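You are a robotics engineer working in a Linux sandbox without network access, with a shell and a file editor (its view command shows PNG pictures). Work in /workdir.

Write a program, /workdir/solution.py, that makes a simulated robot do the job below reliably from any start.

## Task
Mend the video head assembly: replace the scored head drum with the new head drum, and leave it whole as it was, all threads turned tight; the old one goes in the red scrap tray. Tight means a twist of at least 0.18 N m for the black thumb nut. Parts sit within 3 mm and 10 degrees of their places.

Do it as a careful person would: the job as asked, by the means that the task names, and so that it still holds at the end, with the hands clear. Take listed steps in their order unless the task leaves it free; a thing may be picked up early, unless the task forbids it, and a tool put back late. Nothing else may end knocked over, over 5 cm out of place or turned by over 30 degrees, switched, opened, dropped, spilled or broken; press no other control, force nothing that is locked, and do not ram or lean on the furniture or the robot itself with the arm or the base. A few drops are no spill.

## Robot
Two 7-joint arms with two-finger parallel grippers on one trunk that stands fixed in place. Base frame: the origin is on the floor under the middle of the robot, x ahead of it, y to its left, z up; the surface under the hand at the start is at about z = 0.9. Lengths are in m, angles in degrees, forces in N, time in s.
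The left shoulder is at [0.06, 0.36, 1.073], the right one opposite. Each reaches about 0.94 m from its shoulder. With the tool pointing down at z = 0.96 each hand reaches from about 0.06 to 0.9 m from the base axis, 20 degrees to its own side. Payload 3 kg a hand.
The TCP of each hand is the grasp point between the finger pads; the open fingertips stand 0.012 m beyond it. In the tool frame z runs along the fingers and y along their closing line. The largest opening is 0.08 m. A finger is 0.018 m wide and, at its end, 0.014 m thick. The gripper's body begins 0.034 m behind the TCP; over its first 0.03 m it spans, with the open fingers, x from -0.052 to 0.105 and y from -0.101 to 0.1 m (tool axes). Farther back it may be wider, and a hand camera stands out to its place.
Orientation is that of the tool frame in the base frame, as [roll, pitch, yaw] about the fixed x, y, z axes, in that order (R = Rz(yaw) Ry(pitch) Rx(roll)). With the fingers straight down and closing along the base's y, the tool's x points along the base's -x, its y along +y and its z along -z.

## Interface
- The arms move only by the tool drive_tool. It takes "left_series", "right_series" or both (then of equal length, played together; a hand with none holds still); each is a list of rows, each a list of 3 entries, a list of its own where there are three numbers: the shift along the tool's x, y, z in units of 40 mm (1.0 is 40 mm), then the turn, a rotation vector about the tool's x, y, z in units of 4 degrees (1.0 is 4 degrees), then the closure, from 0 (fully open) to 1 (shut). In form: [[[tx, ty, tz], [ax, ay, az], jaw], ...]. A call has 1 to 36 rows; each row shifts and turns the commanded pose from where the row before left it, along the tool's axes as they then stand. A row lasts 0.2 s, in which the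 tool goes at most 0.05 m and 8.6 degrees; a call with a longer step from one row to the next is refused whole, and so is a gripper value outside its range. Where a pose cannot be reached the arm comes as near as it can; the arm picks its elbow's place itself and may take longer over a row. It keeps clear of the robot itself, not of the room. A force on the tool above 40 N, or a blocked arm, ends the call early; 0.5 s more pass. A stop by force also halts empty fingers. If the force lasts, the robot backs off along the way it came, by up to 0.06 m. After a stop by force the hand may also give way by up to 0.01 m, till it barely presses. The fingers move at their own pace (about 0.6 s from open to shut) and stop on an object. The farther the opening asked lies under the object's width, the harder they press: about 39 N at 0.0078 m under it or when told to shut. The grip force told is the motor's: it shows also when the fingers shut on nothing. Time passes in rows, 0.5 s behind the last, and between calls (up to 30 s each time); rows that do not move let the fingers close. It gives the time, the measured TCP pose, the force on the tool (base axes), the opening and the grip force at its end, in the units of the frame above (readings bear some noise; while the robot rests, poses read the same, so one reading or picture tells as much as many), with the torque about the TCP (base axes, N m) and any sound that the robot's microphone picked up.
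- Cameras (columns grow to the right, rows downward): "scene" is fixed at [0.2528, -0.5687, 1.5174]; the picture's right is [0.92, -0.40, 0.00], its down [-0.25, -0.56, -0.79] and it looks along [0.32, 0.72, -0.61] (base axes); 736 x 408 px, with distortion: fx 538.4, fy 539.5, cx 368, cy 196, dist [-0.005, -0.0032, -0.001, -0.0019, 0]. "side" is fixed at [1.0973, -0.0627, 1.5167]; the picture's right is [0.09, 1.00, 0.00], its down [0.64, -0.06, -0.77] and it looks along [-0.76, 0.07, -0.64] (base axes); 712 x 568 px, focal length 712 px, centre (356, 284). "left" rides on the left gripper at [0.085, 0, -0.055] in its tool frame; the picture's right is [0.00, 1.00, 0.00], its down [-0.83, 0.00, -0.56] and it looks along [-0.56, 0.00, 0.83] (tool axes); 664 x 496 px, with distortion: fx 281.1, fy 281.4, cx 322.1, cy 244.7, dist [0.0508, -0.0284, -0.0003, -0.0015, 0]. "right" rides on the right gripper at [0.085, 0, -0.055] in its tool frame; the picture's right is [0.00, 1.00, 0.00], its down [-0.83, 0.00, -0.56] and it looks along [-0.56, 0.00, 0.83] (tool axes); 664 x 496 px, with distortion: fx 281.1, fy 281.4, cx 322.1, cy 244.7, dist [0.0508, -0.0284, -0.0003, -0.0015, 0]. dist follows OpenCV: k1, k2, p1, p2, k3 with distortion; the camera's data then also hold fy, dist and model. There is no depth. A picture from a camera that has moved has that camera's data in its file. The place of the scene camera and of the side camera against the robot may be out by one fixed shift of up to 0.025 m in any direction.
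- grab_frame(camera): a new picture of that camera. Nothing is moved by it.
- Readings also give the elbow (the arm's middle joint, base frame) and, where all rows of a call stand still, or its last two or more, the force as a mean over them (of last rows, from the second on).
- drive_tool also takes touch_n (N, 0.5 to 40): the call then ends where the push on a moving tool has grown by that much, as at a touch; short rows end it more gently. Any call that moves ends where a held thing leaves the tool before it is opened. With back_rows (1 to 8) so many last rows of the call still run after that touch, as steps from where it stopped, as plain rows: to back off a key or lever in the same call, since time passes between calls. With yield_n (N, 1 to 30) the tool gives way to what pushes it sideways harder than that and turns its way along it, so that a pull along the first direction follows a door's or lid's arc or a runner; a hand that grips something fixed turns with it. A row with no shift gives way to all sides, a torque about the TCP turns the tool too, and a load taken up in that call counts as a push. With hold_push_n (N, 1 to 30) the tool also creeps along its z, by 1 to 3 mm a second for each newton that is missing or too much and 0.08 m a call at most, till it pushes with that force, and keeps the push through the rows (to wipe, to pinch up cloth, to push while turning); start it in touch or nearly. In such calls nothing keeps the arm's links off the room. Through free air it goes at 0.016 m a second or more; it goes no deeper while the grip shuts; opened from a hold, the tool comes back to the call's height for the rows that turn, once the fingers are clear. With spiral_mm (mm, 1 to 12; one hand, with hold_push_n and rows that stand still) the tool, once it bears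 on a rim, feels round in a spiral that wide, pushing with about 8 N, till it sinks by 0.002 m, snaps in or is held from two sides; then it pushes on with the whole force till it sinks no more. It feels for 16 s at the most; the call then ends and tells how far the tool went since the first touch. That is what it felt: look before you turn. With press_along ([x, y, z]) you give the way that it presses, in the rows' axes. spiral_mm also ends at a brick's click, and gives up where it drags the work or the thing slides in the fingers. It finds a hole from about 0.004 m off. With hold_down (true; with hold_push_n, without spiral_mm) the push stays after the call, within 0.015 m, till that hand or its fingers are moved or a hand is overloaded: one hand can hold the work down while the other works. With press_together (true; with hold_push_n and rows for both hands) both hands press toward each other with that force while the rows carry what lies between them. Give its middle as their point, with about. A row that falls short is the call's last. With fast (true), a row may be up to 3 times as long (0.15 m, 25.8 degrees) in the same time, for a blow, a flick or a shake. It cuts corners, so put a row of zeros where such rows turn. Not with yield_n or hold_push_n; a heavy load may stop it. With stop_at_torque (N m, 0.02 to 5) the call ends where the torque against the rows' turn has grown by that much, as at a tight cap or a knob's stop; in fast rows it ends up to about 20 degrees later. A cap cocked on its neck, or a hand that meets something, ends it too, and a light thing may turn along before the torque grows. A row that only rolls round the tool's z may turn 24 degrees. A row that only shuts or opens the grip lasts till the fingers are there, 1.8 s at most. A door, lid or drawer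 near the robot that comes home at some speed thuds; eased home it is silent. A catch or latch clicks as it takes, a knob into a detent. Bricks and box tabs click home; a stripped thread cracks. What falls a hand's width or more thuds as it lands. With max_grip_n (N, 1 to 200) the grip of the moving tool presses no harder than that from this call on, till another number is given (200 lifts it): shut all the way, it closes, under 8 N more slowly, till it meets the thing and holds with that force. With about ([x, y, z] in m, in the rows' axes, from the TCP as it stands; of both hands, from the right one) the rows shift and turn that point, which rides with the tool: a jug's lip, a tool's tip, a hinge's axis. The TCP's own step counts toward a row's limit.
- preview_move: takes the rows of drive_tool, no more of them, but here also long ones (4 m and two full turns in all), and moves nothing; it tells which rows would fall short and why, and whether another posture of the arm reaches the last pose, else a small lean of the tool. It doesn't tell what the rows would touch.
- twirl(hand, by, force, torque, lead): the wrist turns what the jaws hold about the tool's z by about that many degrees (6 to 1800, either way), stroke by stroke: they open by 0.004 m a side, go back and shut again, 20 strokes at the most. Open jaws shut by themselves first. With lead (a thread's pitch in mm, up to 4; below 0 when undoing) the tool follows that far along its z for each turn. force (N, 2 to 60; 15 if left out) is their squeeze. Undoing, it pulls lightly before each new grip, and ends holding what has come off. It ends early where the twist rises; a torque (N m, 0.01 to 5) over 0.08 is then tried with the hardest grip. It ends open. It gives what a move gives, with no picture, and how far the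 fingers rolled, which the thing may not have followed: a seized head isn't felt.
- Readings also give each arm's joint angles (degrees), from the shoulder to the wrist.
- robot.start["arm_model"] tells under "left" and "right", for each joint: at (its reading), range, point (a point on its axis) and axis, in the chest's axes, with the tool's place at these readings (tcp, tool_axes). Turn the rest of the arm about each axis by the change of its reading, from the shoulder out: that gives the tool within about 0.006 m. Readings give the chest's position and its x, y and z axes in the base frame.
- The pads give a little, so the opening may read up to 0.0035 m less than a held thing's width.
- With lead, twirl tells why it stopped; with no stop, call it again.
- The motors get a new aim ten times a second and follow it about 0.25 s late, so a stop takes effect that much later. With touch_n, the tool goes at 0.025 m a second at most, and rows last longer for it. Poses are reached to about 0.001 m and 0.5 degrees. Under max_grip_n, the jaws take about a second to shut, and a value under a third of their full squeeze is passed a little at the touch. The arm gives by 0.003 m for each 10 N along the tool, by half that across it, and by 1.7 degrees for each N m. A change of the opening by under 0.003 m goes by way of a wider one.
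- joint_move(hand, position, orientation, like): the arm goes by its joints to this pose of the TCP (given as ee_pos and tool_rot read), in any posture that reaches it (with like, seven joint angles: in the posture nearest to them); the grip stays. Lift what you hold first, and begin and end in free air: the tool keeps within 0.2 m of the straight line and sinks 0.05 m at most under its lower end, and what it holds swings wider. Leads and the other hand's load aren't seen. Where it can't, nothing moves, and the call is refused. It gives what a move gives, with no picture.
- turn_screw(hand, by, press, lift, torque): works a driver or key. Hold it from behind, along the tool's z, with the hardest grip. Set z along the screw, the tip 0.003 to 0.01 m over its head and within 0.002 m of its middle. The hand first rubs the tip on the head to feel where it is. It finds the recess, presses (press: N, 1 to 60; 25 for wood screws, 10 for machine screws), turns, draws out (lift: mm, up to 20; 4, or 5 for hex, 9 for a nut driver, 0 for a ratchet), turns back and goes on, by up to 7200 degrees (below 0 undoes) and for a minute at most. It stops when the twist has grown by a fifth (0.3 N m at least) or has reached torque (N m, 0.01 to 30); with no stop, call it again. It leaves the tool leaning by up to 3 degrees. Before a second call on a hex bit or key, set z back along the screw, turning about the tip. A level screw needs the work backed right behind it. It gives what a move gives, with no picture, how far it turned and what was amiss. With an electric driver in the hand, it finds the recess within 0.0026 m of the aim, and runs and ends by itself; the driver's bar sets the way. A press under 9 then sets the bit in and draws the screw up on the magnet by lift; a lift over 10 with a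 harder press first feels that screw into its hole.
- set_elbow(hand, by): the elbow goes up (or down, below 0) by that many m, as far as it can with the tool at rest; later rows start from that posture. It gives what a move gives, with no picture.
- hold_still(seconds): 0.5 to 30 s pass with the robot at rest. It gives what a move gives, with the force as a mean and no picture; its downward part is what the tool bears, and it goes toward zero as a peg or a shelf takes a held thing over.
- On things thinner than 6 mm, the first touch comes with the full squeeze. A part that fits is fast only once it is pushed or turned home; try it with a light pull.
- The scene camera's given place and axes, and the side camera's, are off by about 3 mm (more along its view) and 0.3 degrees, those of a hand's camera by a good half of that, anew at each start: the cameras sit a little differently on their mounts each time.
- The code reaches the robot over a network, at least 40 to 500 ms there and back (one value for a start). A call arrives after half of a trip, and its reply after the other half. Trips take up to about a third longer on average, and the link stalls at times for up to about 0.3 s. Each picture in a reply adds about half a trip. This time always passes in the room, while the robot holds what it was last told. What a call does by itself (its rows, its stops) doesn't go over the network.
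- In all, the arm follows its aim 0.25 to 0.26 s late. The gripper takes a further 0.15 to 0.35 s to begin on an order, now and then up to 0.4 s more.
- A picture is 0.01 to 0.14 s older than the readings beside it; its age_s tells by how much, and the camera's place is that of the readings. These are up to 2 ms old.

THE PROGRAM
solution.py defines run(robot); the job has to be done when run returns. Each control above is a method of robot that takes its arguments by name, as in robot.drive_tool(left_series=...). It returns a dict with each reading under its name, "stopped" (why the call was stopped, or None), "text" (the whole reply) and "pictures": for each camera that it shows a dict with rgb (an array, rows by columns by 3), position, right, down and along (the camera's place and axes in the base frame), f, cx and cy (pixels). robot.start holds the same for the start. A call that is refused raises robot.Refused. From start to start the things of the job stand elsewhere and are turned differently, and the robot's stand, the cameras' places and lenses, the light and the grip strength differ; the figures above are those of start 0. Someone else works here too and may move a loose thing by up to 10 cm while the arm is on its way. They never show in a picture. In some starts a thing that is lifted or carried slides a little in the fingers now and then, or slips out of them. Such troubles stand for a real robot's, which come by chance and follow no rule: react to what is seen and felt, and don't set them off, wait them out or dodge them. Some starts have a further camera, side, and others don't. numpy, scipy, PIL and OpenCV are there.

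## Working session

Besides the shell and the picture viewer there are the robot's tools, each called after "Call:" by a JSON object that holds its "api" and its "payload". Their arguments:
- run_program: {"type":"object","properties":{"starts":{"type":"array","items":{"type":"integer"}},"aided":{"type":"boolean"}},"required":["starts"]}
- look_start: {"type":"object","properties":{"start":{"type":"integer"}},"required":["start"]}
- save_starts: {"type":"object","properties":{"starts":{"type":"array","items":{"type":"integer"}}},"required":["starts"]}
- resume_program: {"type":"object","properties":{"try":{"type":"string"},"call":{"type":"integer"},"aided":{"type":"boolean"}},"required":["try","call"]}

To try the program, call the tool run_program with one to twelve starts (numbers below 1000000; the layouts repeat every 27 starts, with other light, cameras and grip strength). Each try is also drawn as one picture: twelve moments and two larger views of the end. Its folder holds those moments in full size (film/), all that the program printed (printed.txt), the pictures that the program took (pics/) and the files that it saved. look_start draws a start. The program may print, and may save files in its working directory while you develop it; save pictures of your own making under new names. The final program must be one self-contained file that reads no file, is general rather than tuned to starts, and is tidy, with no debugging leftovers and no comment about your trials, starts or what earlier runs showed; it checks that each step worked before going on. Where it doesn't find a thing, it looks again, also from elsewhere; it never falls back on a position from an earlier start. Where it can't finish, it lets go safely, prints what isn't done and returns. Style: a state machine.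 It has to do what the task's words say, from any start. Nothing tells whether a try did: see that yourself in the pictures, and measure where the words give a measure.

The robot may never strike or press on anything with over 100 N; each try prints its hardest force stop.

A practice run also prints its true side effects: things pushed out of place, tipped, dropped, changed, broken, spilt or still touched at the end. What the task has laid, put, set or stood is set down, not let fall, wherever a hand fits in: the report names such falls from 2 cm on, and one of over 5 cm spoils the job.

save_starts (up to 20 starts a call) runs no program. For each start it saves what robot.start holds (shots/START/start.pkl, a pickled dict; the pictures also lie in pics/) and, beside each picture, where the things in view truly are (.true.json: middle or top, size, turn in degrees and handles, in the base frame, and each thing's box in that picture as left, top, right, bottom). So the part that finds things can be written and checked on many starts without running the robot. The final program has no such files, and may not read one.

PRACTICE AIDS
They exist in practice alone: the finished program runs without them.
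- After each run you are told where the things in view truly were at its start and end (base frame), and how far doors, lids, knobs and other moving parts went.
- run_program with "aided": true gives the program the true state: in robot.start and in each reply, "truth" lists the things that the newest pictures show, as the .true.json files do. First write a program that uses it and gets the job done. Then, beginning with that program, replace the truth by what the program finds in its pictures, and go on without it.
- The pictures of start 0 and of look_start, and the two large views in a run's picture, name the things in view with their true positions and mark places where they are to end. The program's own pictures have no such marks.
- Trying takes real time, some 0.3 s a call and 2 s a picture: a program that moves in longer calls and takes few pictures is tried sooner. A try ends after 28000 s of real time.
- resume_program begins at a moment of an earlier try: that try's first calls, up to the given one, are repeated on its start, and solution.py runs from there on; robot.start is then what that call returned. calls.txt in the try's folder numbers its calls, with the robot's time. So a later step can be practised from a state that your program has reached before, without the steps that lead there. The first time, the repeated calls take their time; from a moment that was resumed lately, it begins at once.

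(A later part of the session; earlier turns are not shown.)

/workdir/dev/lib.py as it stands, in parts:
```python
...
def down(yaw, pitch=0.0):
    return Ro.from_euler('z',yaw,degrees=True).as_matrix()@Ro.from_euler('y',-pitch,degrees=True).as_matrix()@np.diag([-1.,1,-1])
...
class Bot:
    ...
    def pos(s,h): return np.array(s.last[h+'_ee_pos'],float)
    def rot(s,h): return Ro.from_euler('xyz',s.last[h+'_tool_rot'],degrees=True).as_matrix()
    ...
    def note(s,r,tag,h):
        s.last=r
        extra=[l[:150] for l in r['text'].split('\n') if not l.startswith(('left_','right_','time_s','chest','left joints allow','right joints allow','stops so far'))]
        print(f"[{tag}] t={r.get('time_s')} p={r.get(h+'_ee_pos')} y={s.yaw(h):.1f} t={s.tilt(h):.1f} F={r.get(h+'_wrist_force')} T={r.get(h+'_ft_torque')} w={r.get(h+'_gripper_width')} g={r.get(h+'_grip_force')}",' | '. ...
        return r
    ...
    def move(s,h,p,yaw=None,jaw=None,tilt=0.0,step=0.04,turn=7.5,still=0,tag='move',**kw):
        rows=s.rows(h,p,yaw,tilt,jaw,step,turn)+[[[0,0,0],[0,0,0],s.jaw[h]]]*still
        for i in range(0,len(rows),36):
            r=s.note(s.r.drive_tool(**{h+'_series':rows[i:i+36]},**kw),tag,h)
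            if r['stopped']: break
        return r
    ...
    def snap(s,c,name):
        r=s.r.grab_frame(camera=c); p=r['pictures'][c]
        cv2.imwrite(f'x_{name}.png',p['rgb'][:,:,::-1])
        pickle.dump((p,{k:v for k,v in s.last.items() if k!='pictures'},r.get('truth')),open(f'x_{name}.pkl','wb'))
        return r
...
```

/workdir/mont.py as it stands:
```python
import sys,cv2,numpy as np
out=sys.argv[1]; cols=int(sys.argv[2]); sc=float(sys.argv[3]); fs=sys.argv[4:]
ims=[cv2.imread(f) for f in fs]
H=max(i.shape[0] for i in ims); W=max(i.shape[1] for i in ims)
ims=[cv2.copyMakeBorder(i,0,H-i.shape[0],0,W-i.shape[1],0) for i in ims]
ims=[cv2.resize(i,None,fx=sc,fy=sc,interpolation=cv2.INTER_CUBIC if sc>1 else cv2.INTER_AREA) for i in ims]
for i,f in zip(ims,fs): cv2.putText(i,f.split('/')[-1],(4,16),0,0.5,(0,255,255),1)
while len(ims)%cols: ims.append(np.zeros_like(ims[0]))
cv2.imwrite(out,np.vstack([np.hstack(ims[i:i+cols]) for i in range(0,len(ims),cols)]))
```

```bash
cd /workdir; python3 mont.py v/a.png 3 0.95 runs/013_start4/x_s0l.png runs/013_start4/x_s1l.png runs/013_start4/x_s2l.png runs/013_start4/x_s0r.png runs/013_start4/x_s1r.png runs/013_start4/x_s2r.png; python3 mont.py v/b.png 3 0.95 runs/013_start26/x_c0r.png runs/013_start26/x_c1r.png runs/013_start26/x_c2r.png runs/013_start26/x_b0.png runs/013_start26/x_b1.png runs/013_start26/x_b2.png
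```

```text
(no output)
```

View /workdir/v/a.png

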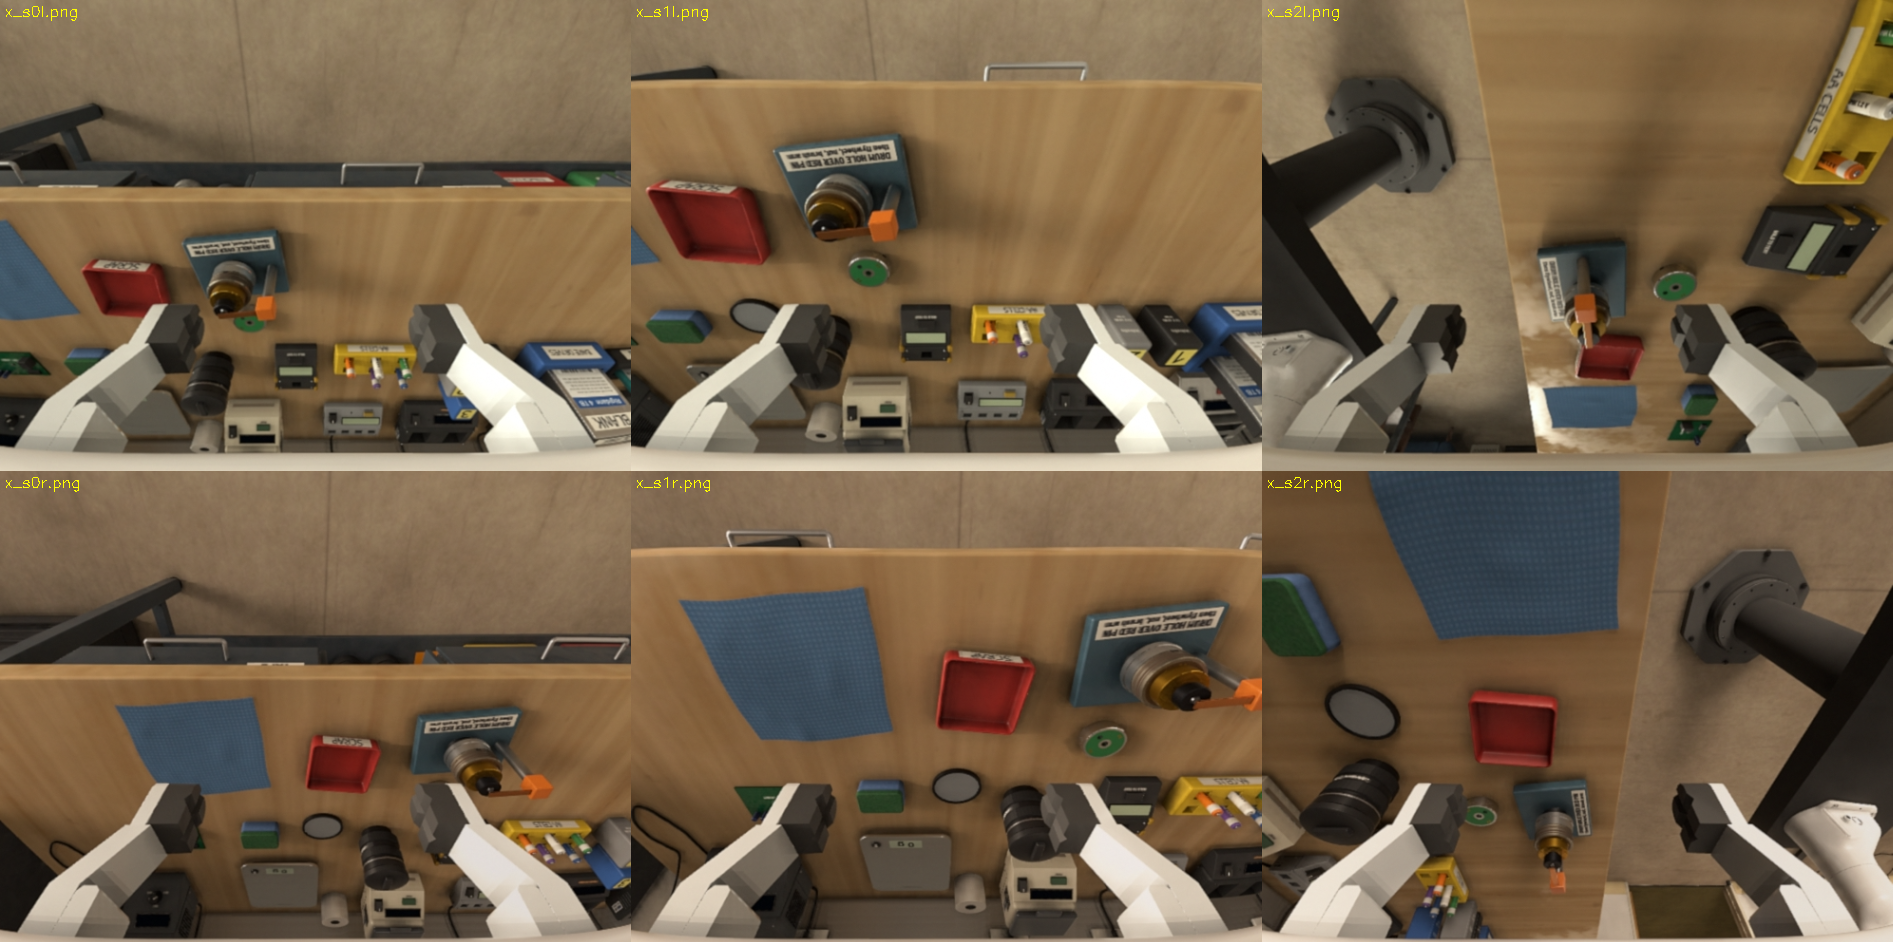

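View /workdir/v/b.png

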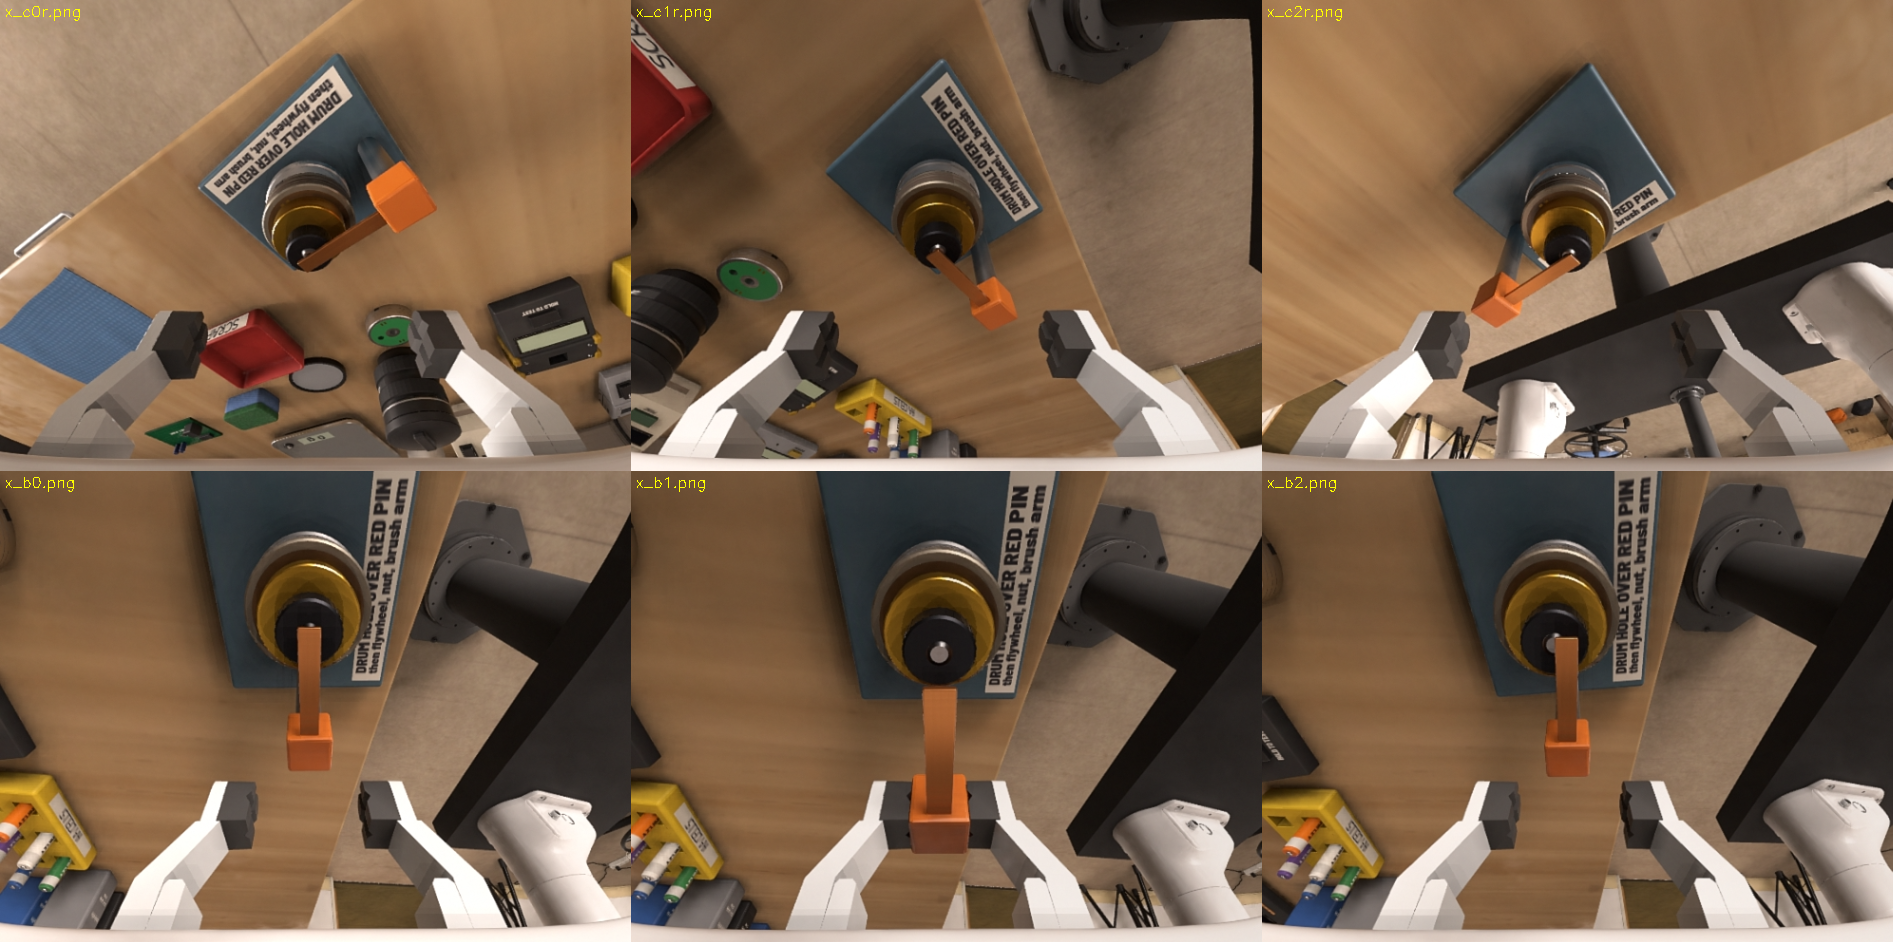

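```bash
cd /workdir; ls runs/010_start0/*.png runs/007_start0/*.png runs/004_start0/*.png | sed 's/runs\///' | tr '\n' ' '; python3 - <<'E'
import pickle
p,r,t=pickle.load(open('runs/010_start0/x_n1.pkl','rb'))
print({k:v for k,v in p.items() if k!='rgb'})
print({k:v for k,v in r.items() if k not in('text','truth','arm_model')})
E
python3 mont.py v/a.png 3 0.95 runs/010_start0/x_n0.png runs/010_start0/x_n1.png runs/010_start0/x_n2.png runs/010_start0/x_n3.png runs/010_start0/x_f2.png runs/010_start0/x_f3.png runs/010_start0/x_d4.png runs/010_start0/x_d2.png runs/010_start0/x_a2.png
```

```text
004_start0/film.png 004_start0/x_c0.png 004_start0/x_c1.png 004_start0/x_c2.png 004_start0/x_c3.png 004_start0/x_c4.png 004_start0/x_c4side.png 004_start0/x_c5.png 004_start0/x_n0.png 004_start0/x_ob.png 004_start0/x_p0.png 004_start0/x_p1.png 007_start0/film.png 007_start0/x_a0.png 007_start0/x_a1.png 007_start0/x_a2.png 007_start0/x_d0.png 007_start0/x_d1.png 007_start0/x_d2.png 007_start0/x_d3.png 007_start0/x_d4.png 007_start0/x_f0.png 007_start0/x_f1.png 007_start0/x_f2.png 007_start0/x_f3.png 007_start0/x_ob.png 007_start0/x_s0.png 007_start0/x_s1.png 007_start0/x_s2.png 010_start0/film.png 010_start0/x_a2.png 010_start0/x_d0.png 010_start0/x_d2.png 010_start0/x_d3.png 010_start0/x_d4.png 010_start0/x_f0.png 010_start0/x_f1.png 010_start0/x_f2.png 010_start0/x_f3.png 010_start0/x_n0.png 010_start0/x_n1.png 010_start0/x_n2.png 010_start0/x_n3.png 010_start0/x_n4.png {'position': array([0.5042, 0.2129, 1.0134]), 'right': array([0.8041, 0.5944, 0.0012]), 'down': array([ 0.4904, -0.6644,  0.5639]), 'along': array([ 0.3361, -0.4528, -0.8259]), 'f': 281.1, 'cx': 322.1, 'cy': 244.7, 'fy': 281.4, 'dist': array([ 0.0508, -0.0284, -0.0003, -0.0015,  0.    ]), 'model': 'radial', 'age_s':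 0.02}
{'stopped': None, 'time_s': 326.7, 'left_ee_pos': [0.5546, 0.1448, 0.9587], 'left_tool_rot': [179.8, 0.1, 126.5], 'left_wrist_force': [0.0, -0.5, -0.5], 'left_ft_torque': [-0.01, 0.01, -0.02], 'left_gripper_width': 0.08, 'left_grip_force': 0.0, 'left_joint angles': [3.2, 7.4, 20.5, 127.8, -3.7, 45.2, -27.3], 'left_elbow': [0.1748, 0.3222, 1.3792], 'right_ee_pos': [0.4469, -0.3995, 1.2507], 'right_tool_rot': [180.0, 0.0, -180.0], 'right_wrist_force': [0.0, -0.4, 0.2], 'right_ft_torque': [-0.01, 0.01, 0.01], 'right_gripper_width': 0.0803, 'right_grip_force': 0.0, 'right_joint angles': [2.1, -30.0, -5.8, 121.8, -2.9, 88.1, -2.8], 'right_elbow': [-0.0291, -0.373, 1.3903], "left joints allow a turn about the tool's z of": [180.0, -140.0], 'chest position': [-0.0001, -0.0, 1.073], 'chest axes': [[1.0, 0.0, 0.0001], [0.0, 1.0, 0.0], [-0.0001, 0.0, 1.0]]}
```

View /workdir/v/a.png

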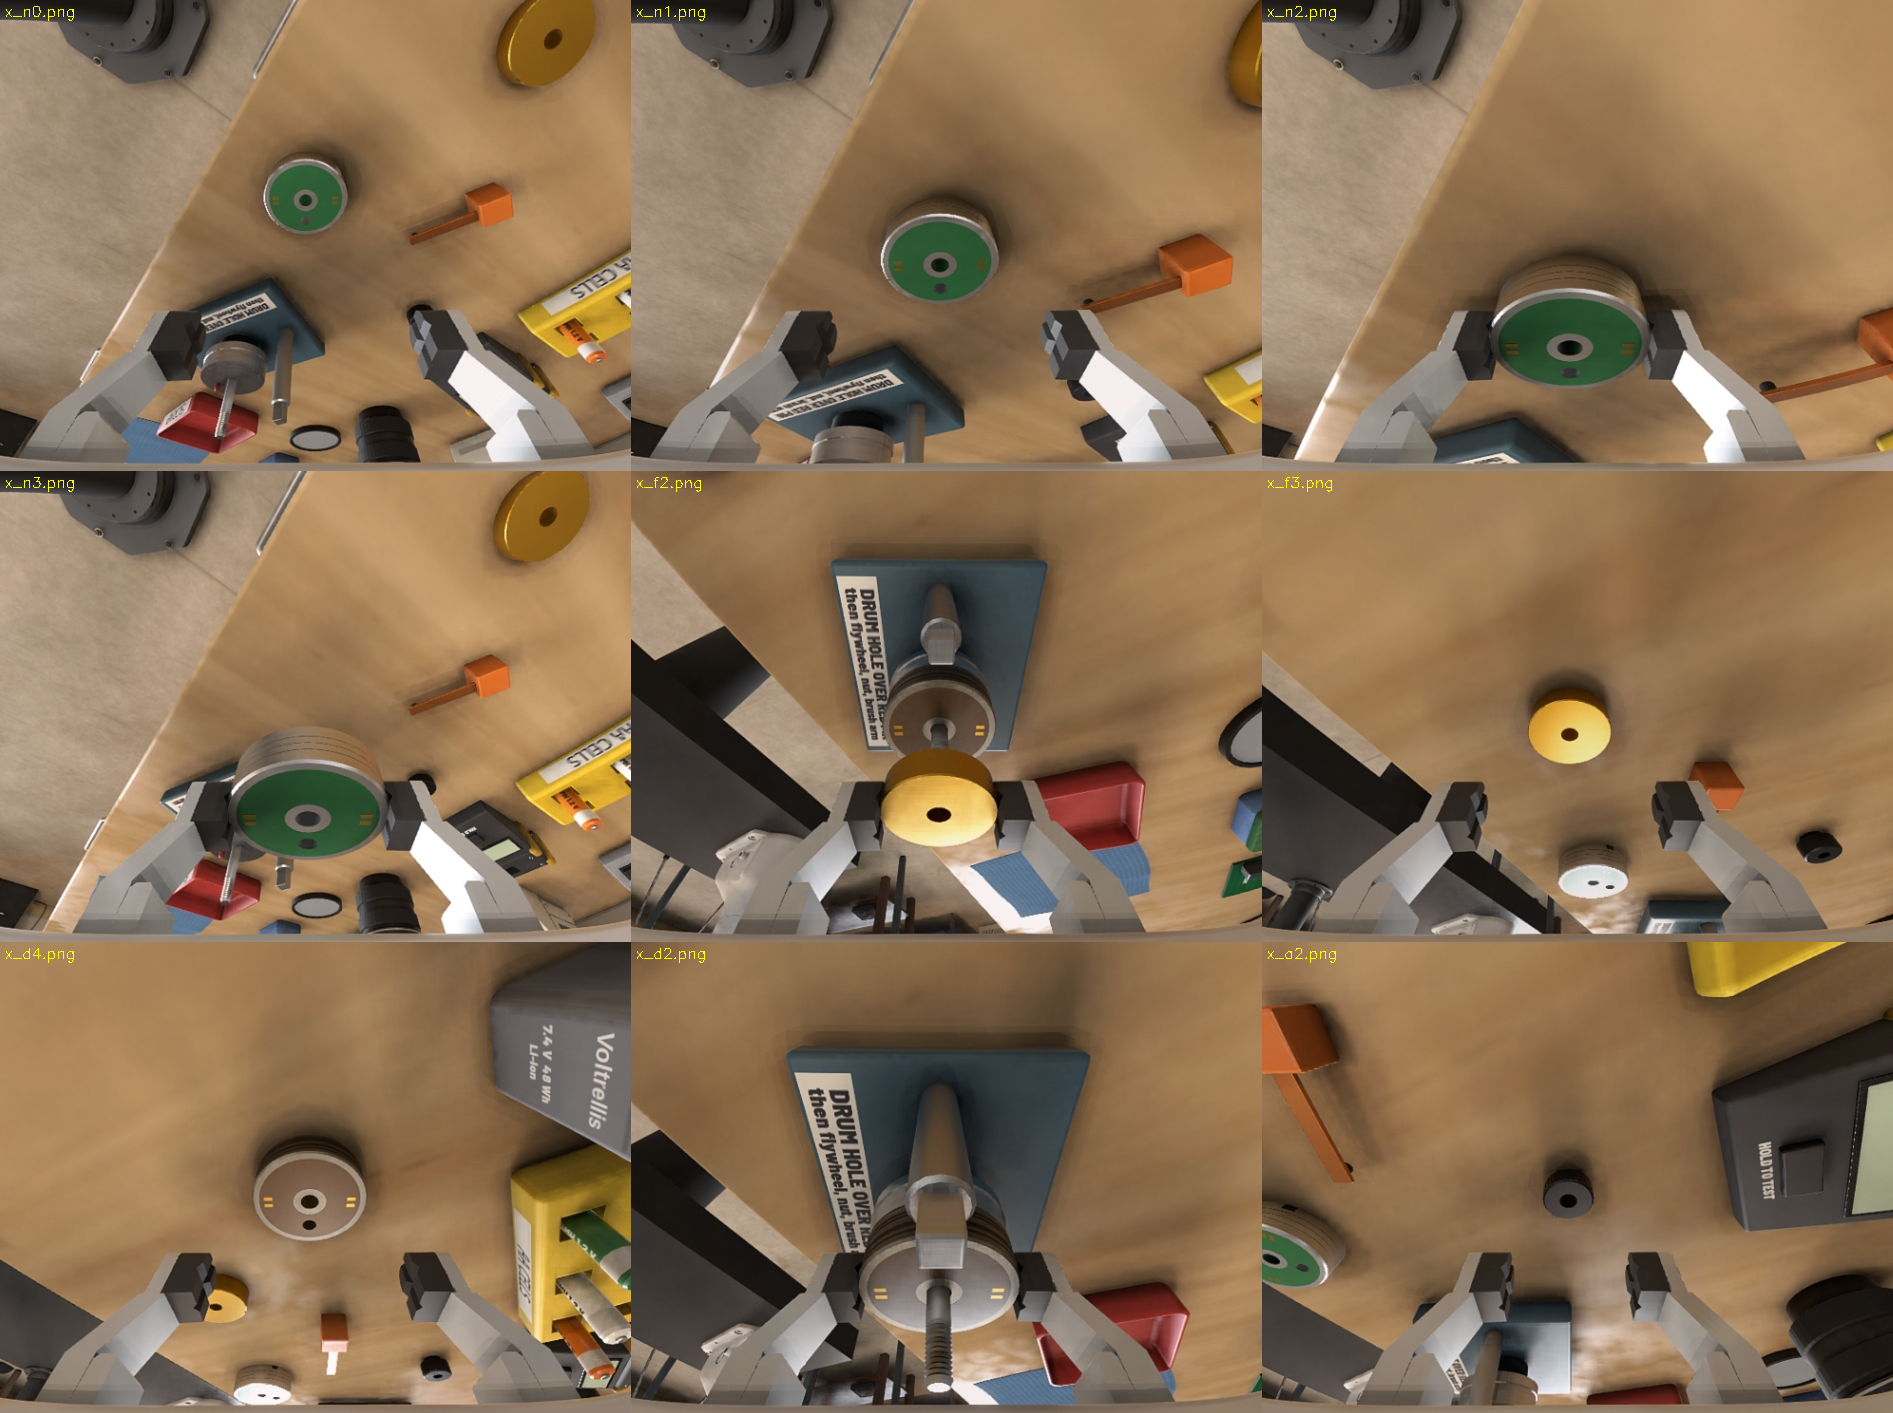

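```bash
cd /workdir; cat > dev/meas.py <<'E'
import pickle,cv2,numpy as np,sys
def load(f): return pickle.load(open(f,'rb'))
def proj(p,P):
    A=np.array([p['right'],p['down'],p['along']]); Q=(P-p['position'])@A.T
    x,y=Q[...,0]/Q[...,2],Q[...,1]/Q[...,2]; k1,k2,p1,p2,k3=p['dist']; r=x*x+y*y; g=1+k1*r+k2*r*r
    return p['f']*(x*g+2*p1*x*y+p2*(r+2*x*x))+p['cx'], p['fy']*(y*g+p1*(r+2*y*y)+2*p2*x*y)+p['cy']
def ortho(p,c,yaw,z,half,n=600,grid=0.01):
    t=np.linspace(-half,half,n); X,Y=np.meshgrid(t,-t); a=np.radians(yaw)
    P=np.stack([c[0]+X*np.cos(a)-Y*np.sin(a),c[1]+X*np.sin(a)+Y*np.cos(a),X*0+z],-1)
    u,v=proj(p,P); im=cv2.remap(p['rgb'][:,:,::-1],u.astype('f4'),v.astype('f4'),cv2.INTER_CUBIC)
    for k in np.arange(-round(half/grid),round(half/grid)+1):
        for j in np.arange(-round(half/grid),round(half/grid)+1):
            cv2.circle(im,(int(round((k*grid/half+1)*(n-1)/2)),int(round((j*grid/half+1)*(n-1)/2))),2 if (k==0 and j==0) else 1,(255,255,0),-1)
    return im
def tr(t,n): return [x for x in t if x['name']==n and 'centre' in x][0]
if __name__=='__main__':
    ims=[]
    for f,n,z,h in [('013_start26/x_c0r','black thumb nut',0.912,0.08),('013_start26/x_c1r','black thumb nut',0.912,0.08),('013_start26/x_b0','black thumb nut',1.001,0.07),('010_start0/x_n1','new head drum',0.916,0.035),('010_start0/x_d4','scored head drum',0.916,0.035),('013_start4/x_s1r','red scrap tray',0.924,0.07)]:
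        p,r,t=load(f'runs/{f}.pkl'); o=tr(t,n); print(f,o)
        ims.append(ortho(p,o['centre'],o['yaw'],z,h,grid=0.01 if h>0.04 else 0.005))
    cv2.imwrite('v/a.png',np.vstack([np.hstack(ims[:3]),np.hstack(ims[3:])]))
E
python3 dev/meas.py
```

```text
013_start26/x_c0r {'name': 'black thumb nut', 'centre': [0.569, -0.089, 0.985], 'size': [0.025, 0.025, 0.014], 'yaw': -83.0, 'tilt': 0, 'foot_top_z': [0.978, 0.992]}
013_start26/x_c1r {'name': 'black thumb nut', 'centre': [0.569, -0.089, 0.985], 'size': [0.025, 0.025, 0.014], 'yaw': -83.0, 'tilt': 0, 'foot_top_z': [0.978, 0.992]}
013_start26/x_b0 {'name': 'black thumb nut', 'centre': [0.569, -0.089, 0.985], 'size': [0.025, 0.025, 0.014], 'yaw': -83.0, 'tilt': 0, 'foot_top_z': [0.978, 0.992]}
010_start0/x_n1 {'name': 'new head drum', 'centre': [0.555, 0.146, 0.908], 'size': [0.054, 0.054, 0.016], 'yaw': -53.0, 'tilt': 0, 'foot_top_z': [0.9, 0.916]}
010_start0/x_d4 {'name': 'scored head drum', 'centre': [0.701, 0.351, 0.908], 'size': [0.054, 0.054, 0.016], 'yaw': -115.0, 'tilt': 0, 'foot_top_z': [0.9, 0.916]}
013_start4/x_s1r {'name': 'red scrap tray', 'centre': [0.788, -0.108, 0.912], 'size': [0.1, 0.1, 0.024], 'yaw': -96.0, 'tilt': 0, 'foot_top_z': [0.9, 0.924]}
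```

View /workdir/v/a.png

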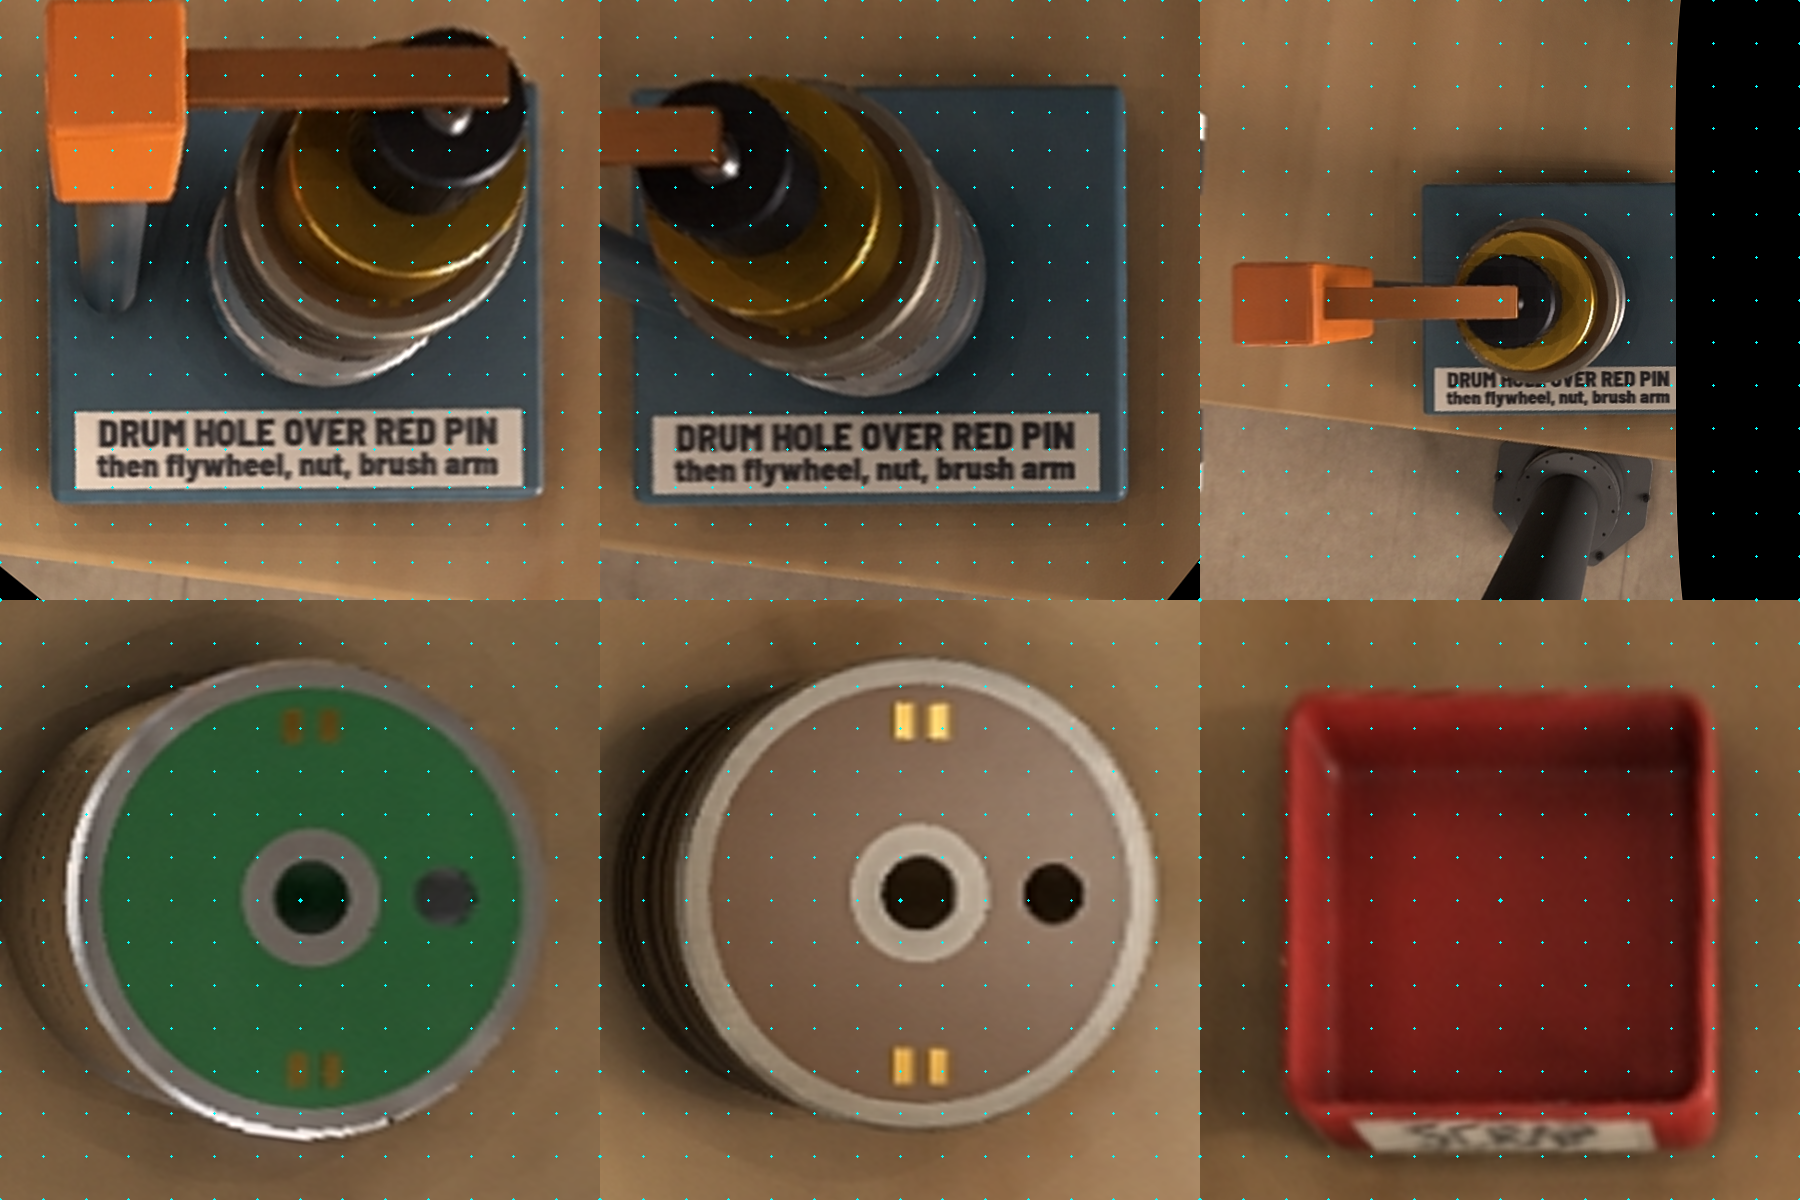

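```bash
cd /workdir; cat > dev/e6.py <<'E'
def run(robot):
    b=Bot(robot)
    def rowsR(h,p,R):
        p0,R0=b.pos(h),b.rot(h); rv=Ro.from_matrix(R0.T@R).as_rotvec(degrees=True)
        n=int(max(np.linalg.norm(p-p0)/0.04,np.linalg.norm(rv)/7.5))+1; out=[]; Rk=R0
        for k in range(n):
            out.append([list(map(float,Rk.T@(p-p0)/n/0.04)),list(map(float,rv/n/4)),0.0]); Rk=Rk@Ro.from_rotvec(rv/n,degrees=True).as_matrix()
        return out
    def go(h,p,R):
        b.note(robot.drive_tool(**{h+'_series':rowsR(h,np.array(p,float),R)}),'go',h)
    Rx=lambda a: Ro.from_euler('x',a,degrees=True).as_matrix()
    b.move('right',[0.55,-0.2,1.2],90)
    go('right',[0.55,-0.12,1.17],Rx(60)@down(90))
    for k,yaw in enumerate([0,-90,-180]):
        b.move('left',[0.55,0.16,1.17],yaw); b.snap('right',f'g{k}'); b.snap('side',f'h{k}')
    b.move('left',[0.55,0.2,1.2],-90)
    go('left',[0.55,0.1,1.26],Rx(-88)@down(-90)); b.snap('right','g3')
E
cat dev/lib.py dev/e6.py > solution.py
```

```text
(no output)
```

Call:
{"api": "run_program", "payload": {"starts": [0]}}

```text
start 0: the program ran to its end; ended at 22 s after 14 calls; force stops 0; side effects: none; picture: runs/014_start0/film.png
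truly, at the start (base frame, m): video head stand middle [0.6, -0.017, 0.946], turned -115.0 degrees; new head drum middle [0.555, 0.146, 0.908], turned -53.0 degrees; brass flywheel disc middle [0.599, -0.02, 0.972], turned -115.0 degrees; black thumb nut middle [0.599, -0.02, 0.985], turned -115.0 degrees; orange brush arm middle [0.611, 0.006, 0.991], turned -115.0 degrees; scored head drum middle [0.599, -0.02, 0.958], turned -115.0 degrees; red scrap tray top [0.657, -0.21, 0.904], turned -96.0 degrees; red scrap tray middle [0.657, -0.21, 0.912], turned -96.0 degrees; rechargeable cell middle [0.813, 0.19, 0.93], turned -90.0 degrees; rechargeable cell middle [0.813, 0.24, 0.93], turned -90.0 degrees; rechargeable cell middle [0.813, 0.29, 0.93], turned -90.0 degrees; rechargeable cell middle [0.847, 0.24, 0.93], turned -90.0 degrees; cell tester test key middle [0.817, 0.09, 0.921], slid to -0.0 (shut 0.0, open 0.002); lens cloth middle [0.623, -0.372, 0.9]; cell block middle [0.83, 0.24, 0.912], turned -90.0 degrees; rechargeable cell middle [0.847, 0.29, 0.93], turned -90.0 degrees
truly, at the end (base frame, m): video head stand middle [0.6, -0.017, 0.946], turned -115.0 degrees; new head drum middle [0.555, 0.146, 0.908], turned -53.0 degrees; brass flywheel disc middle [0.599, -0.02, 0.972], turned -115.0 degrees; black thumb nut middle [0.599, -0.02, 0.985], turned -115.0 degrees; orange brush arm middle [0.611, 0.006, 0.991], turned -115.0 degrees; scored head drum middle [0.599, -0.02, 0.958], turned -115.0 degrees; red scrap tray top [0.657, -0.21, 0.904], turned -96.0 degrees; red scrap tray middle [0.657, -0.21, 0.912], turned -96.0 degrees; lens cap middle [0.85, -0.07, 0.984], turned 0.0 degrees; lens cloth middle [0.623, -0.372, 0.9]; camera lens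 middle [0.85, -0.07, 0.937], turned 0.0 degrees; polarising filter middle [0.82, -0.18, 0.903], turned 0.0 degrees; cleaning sponge middle [0.83, -0.3, 0.914], turned -90.0 degrees; cell tester test key middle [0.817, 0.09, 0.921], slid to -0.0 (shut 0.0, open 0.002); rechargeable cell middle [0.813, 0.19, 0.93], turned -90.0 degrees; rechargeable cell middle [0.813, 0.24, 0.93], turned -90.0 degrees
truly, parts that move: cell tester test key slides from 0 (shut) to 2 (open) mm: -0 at the start, -0 to -0 on the way, -0 at the end
[move] t=3.4 p=[0.5496, -0.1999, 1.2008] y=90.1 t=-0.2 F=[-0.4, -0.1, 0.9] T=[-0.03, 0.01, -0.02] w=0.0803 g=0.1 
[go] t=5.9 p=[0.5503, -0.1205, 1.1716] y=90.0 t=60.3 F=[-0.1, -0.4, 0.3] T=[-0.01, -0.02, -0.01] w=0.0803 g=0.1 
[move] t=7.2 p=[0.5506, 0.1605, 1.1695] y=0.0 t=0.1 F=[-0.4, -0.3, -0.5] T=[-0.01, 0.02, 0.03] w=0.0797 g=0.0 
[move] t=11.1 p=[0.5502, 0.1598, 1.1694] y=-90.1 t=-0.1 F=[-0.6, -0.2, -0.6] T=[0.0, 0.02, 0.01] w=0.0797 g=0.0 
[move] t=15.0 p=[0.5495, 0.1601, 1.1701] y=-179.9 t=-0.1 F=[-0.5, 0.5, -0.4] T=[0.0, -0.01, -0.02] w=0.0797 g=0.1 
[move] t=18.9 p=[0.5503, 0.1999, 1.2001] y=-90.0 t=-0.0 F=[-0.4, 0.4, 0.2] T=[-0.01, -0.01, -0.02] w=0.0797 g=0.2 
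[go] t=22.0 p=[0.5491, 0.099, 1.2591] y=-90.0 t=87.9 F=[0.1, 0.6, 0.4] T=[0.0, 0.0, -0.02] w=0.0797 g=0.2
```

```bash
cd /workdir; cat > dev/gr.py <<'E'
import sys; sys.path.insert(0,'dev')
from meas import *
from scipy.spatial.transform import Rotation as Ro
def tool_ortho(f,ax,fix,half=0.16,n=800,c=(0,0)):
    p,r,_=load(f); R=Ro.from_euler('xyz',r['left_tool_rot'],degrees=True).as_matrix(); T=np.array(r['left_ee_pos'])
    t=np.linspace(-half,half,n); X,Y=np.meshgrid(t+c[0],t+c[1]); Q=np.zeros((n,n,3)); Q[...,ax[0]]=X; Q[...,ax[1]]=Y; Q[...,3-sum(ax)]=fix
    u,v=proj(p,Q@R.T+T); im=cv2.remap(p['rgb'][:,:,::-1],u.astype('f4'),v.astype('f4'),cv2.INTER_CUBIC)
    for a in np.arange(-0.3,0.3,0.02):
        for b in np.arange(-0.3,0.3,0.02):
            cv2.circle(im,(int(((a-c[0])/half+1)*n/2),int(((b-c[1])/half+1)*n/2)),4 if abs(a)+abs(b)<1e-6 else 1,(0,255,255),-1)
    return im
d='runs/014_start0/'
ims=[tool_ortho(d+'x_g0.pkl',(0,2),0,n=640,c=(0,-0.1)),tool_ortho(d+'x_g1.pkl',(1,2),0,n=640,c=(0,-0.1)),tool_ortho(d+'x_g3.pkl',(0,1),-0.05,n=640)]
raw=[cv2.resize(cv2.imread(d+f),(640,480)) for f in ('x_h0.png','x_h1.png','x_g2.png')]
cv2.imwrite('v/a.png',np.vstack([np.hstack(ims),np.hstack(raw)]))
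E
python3 dev/gr.py
```

```text
(no output)
```

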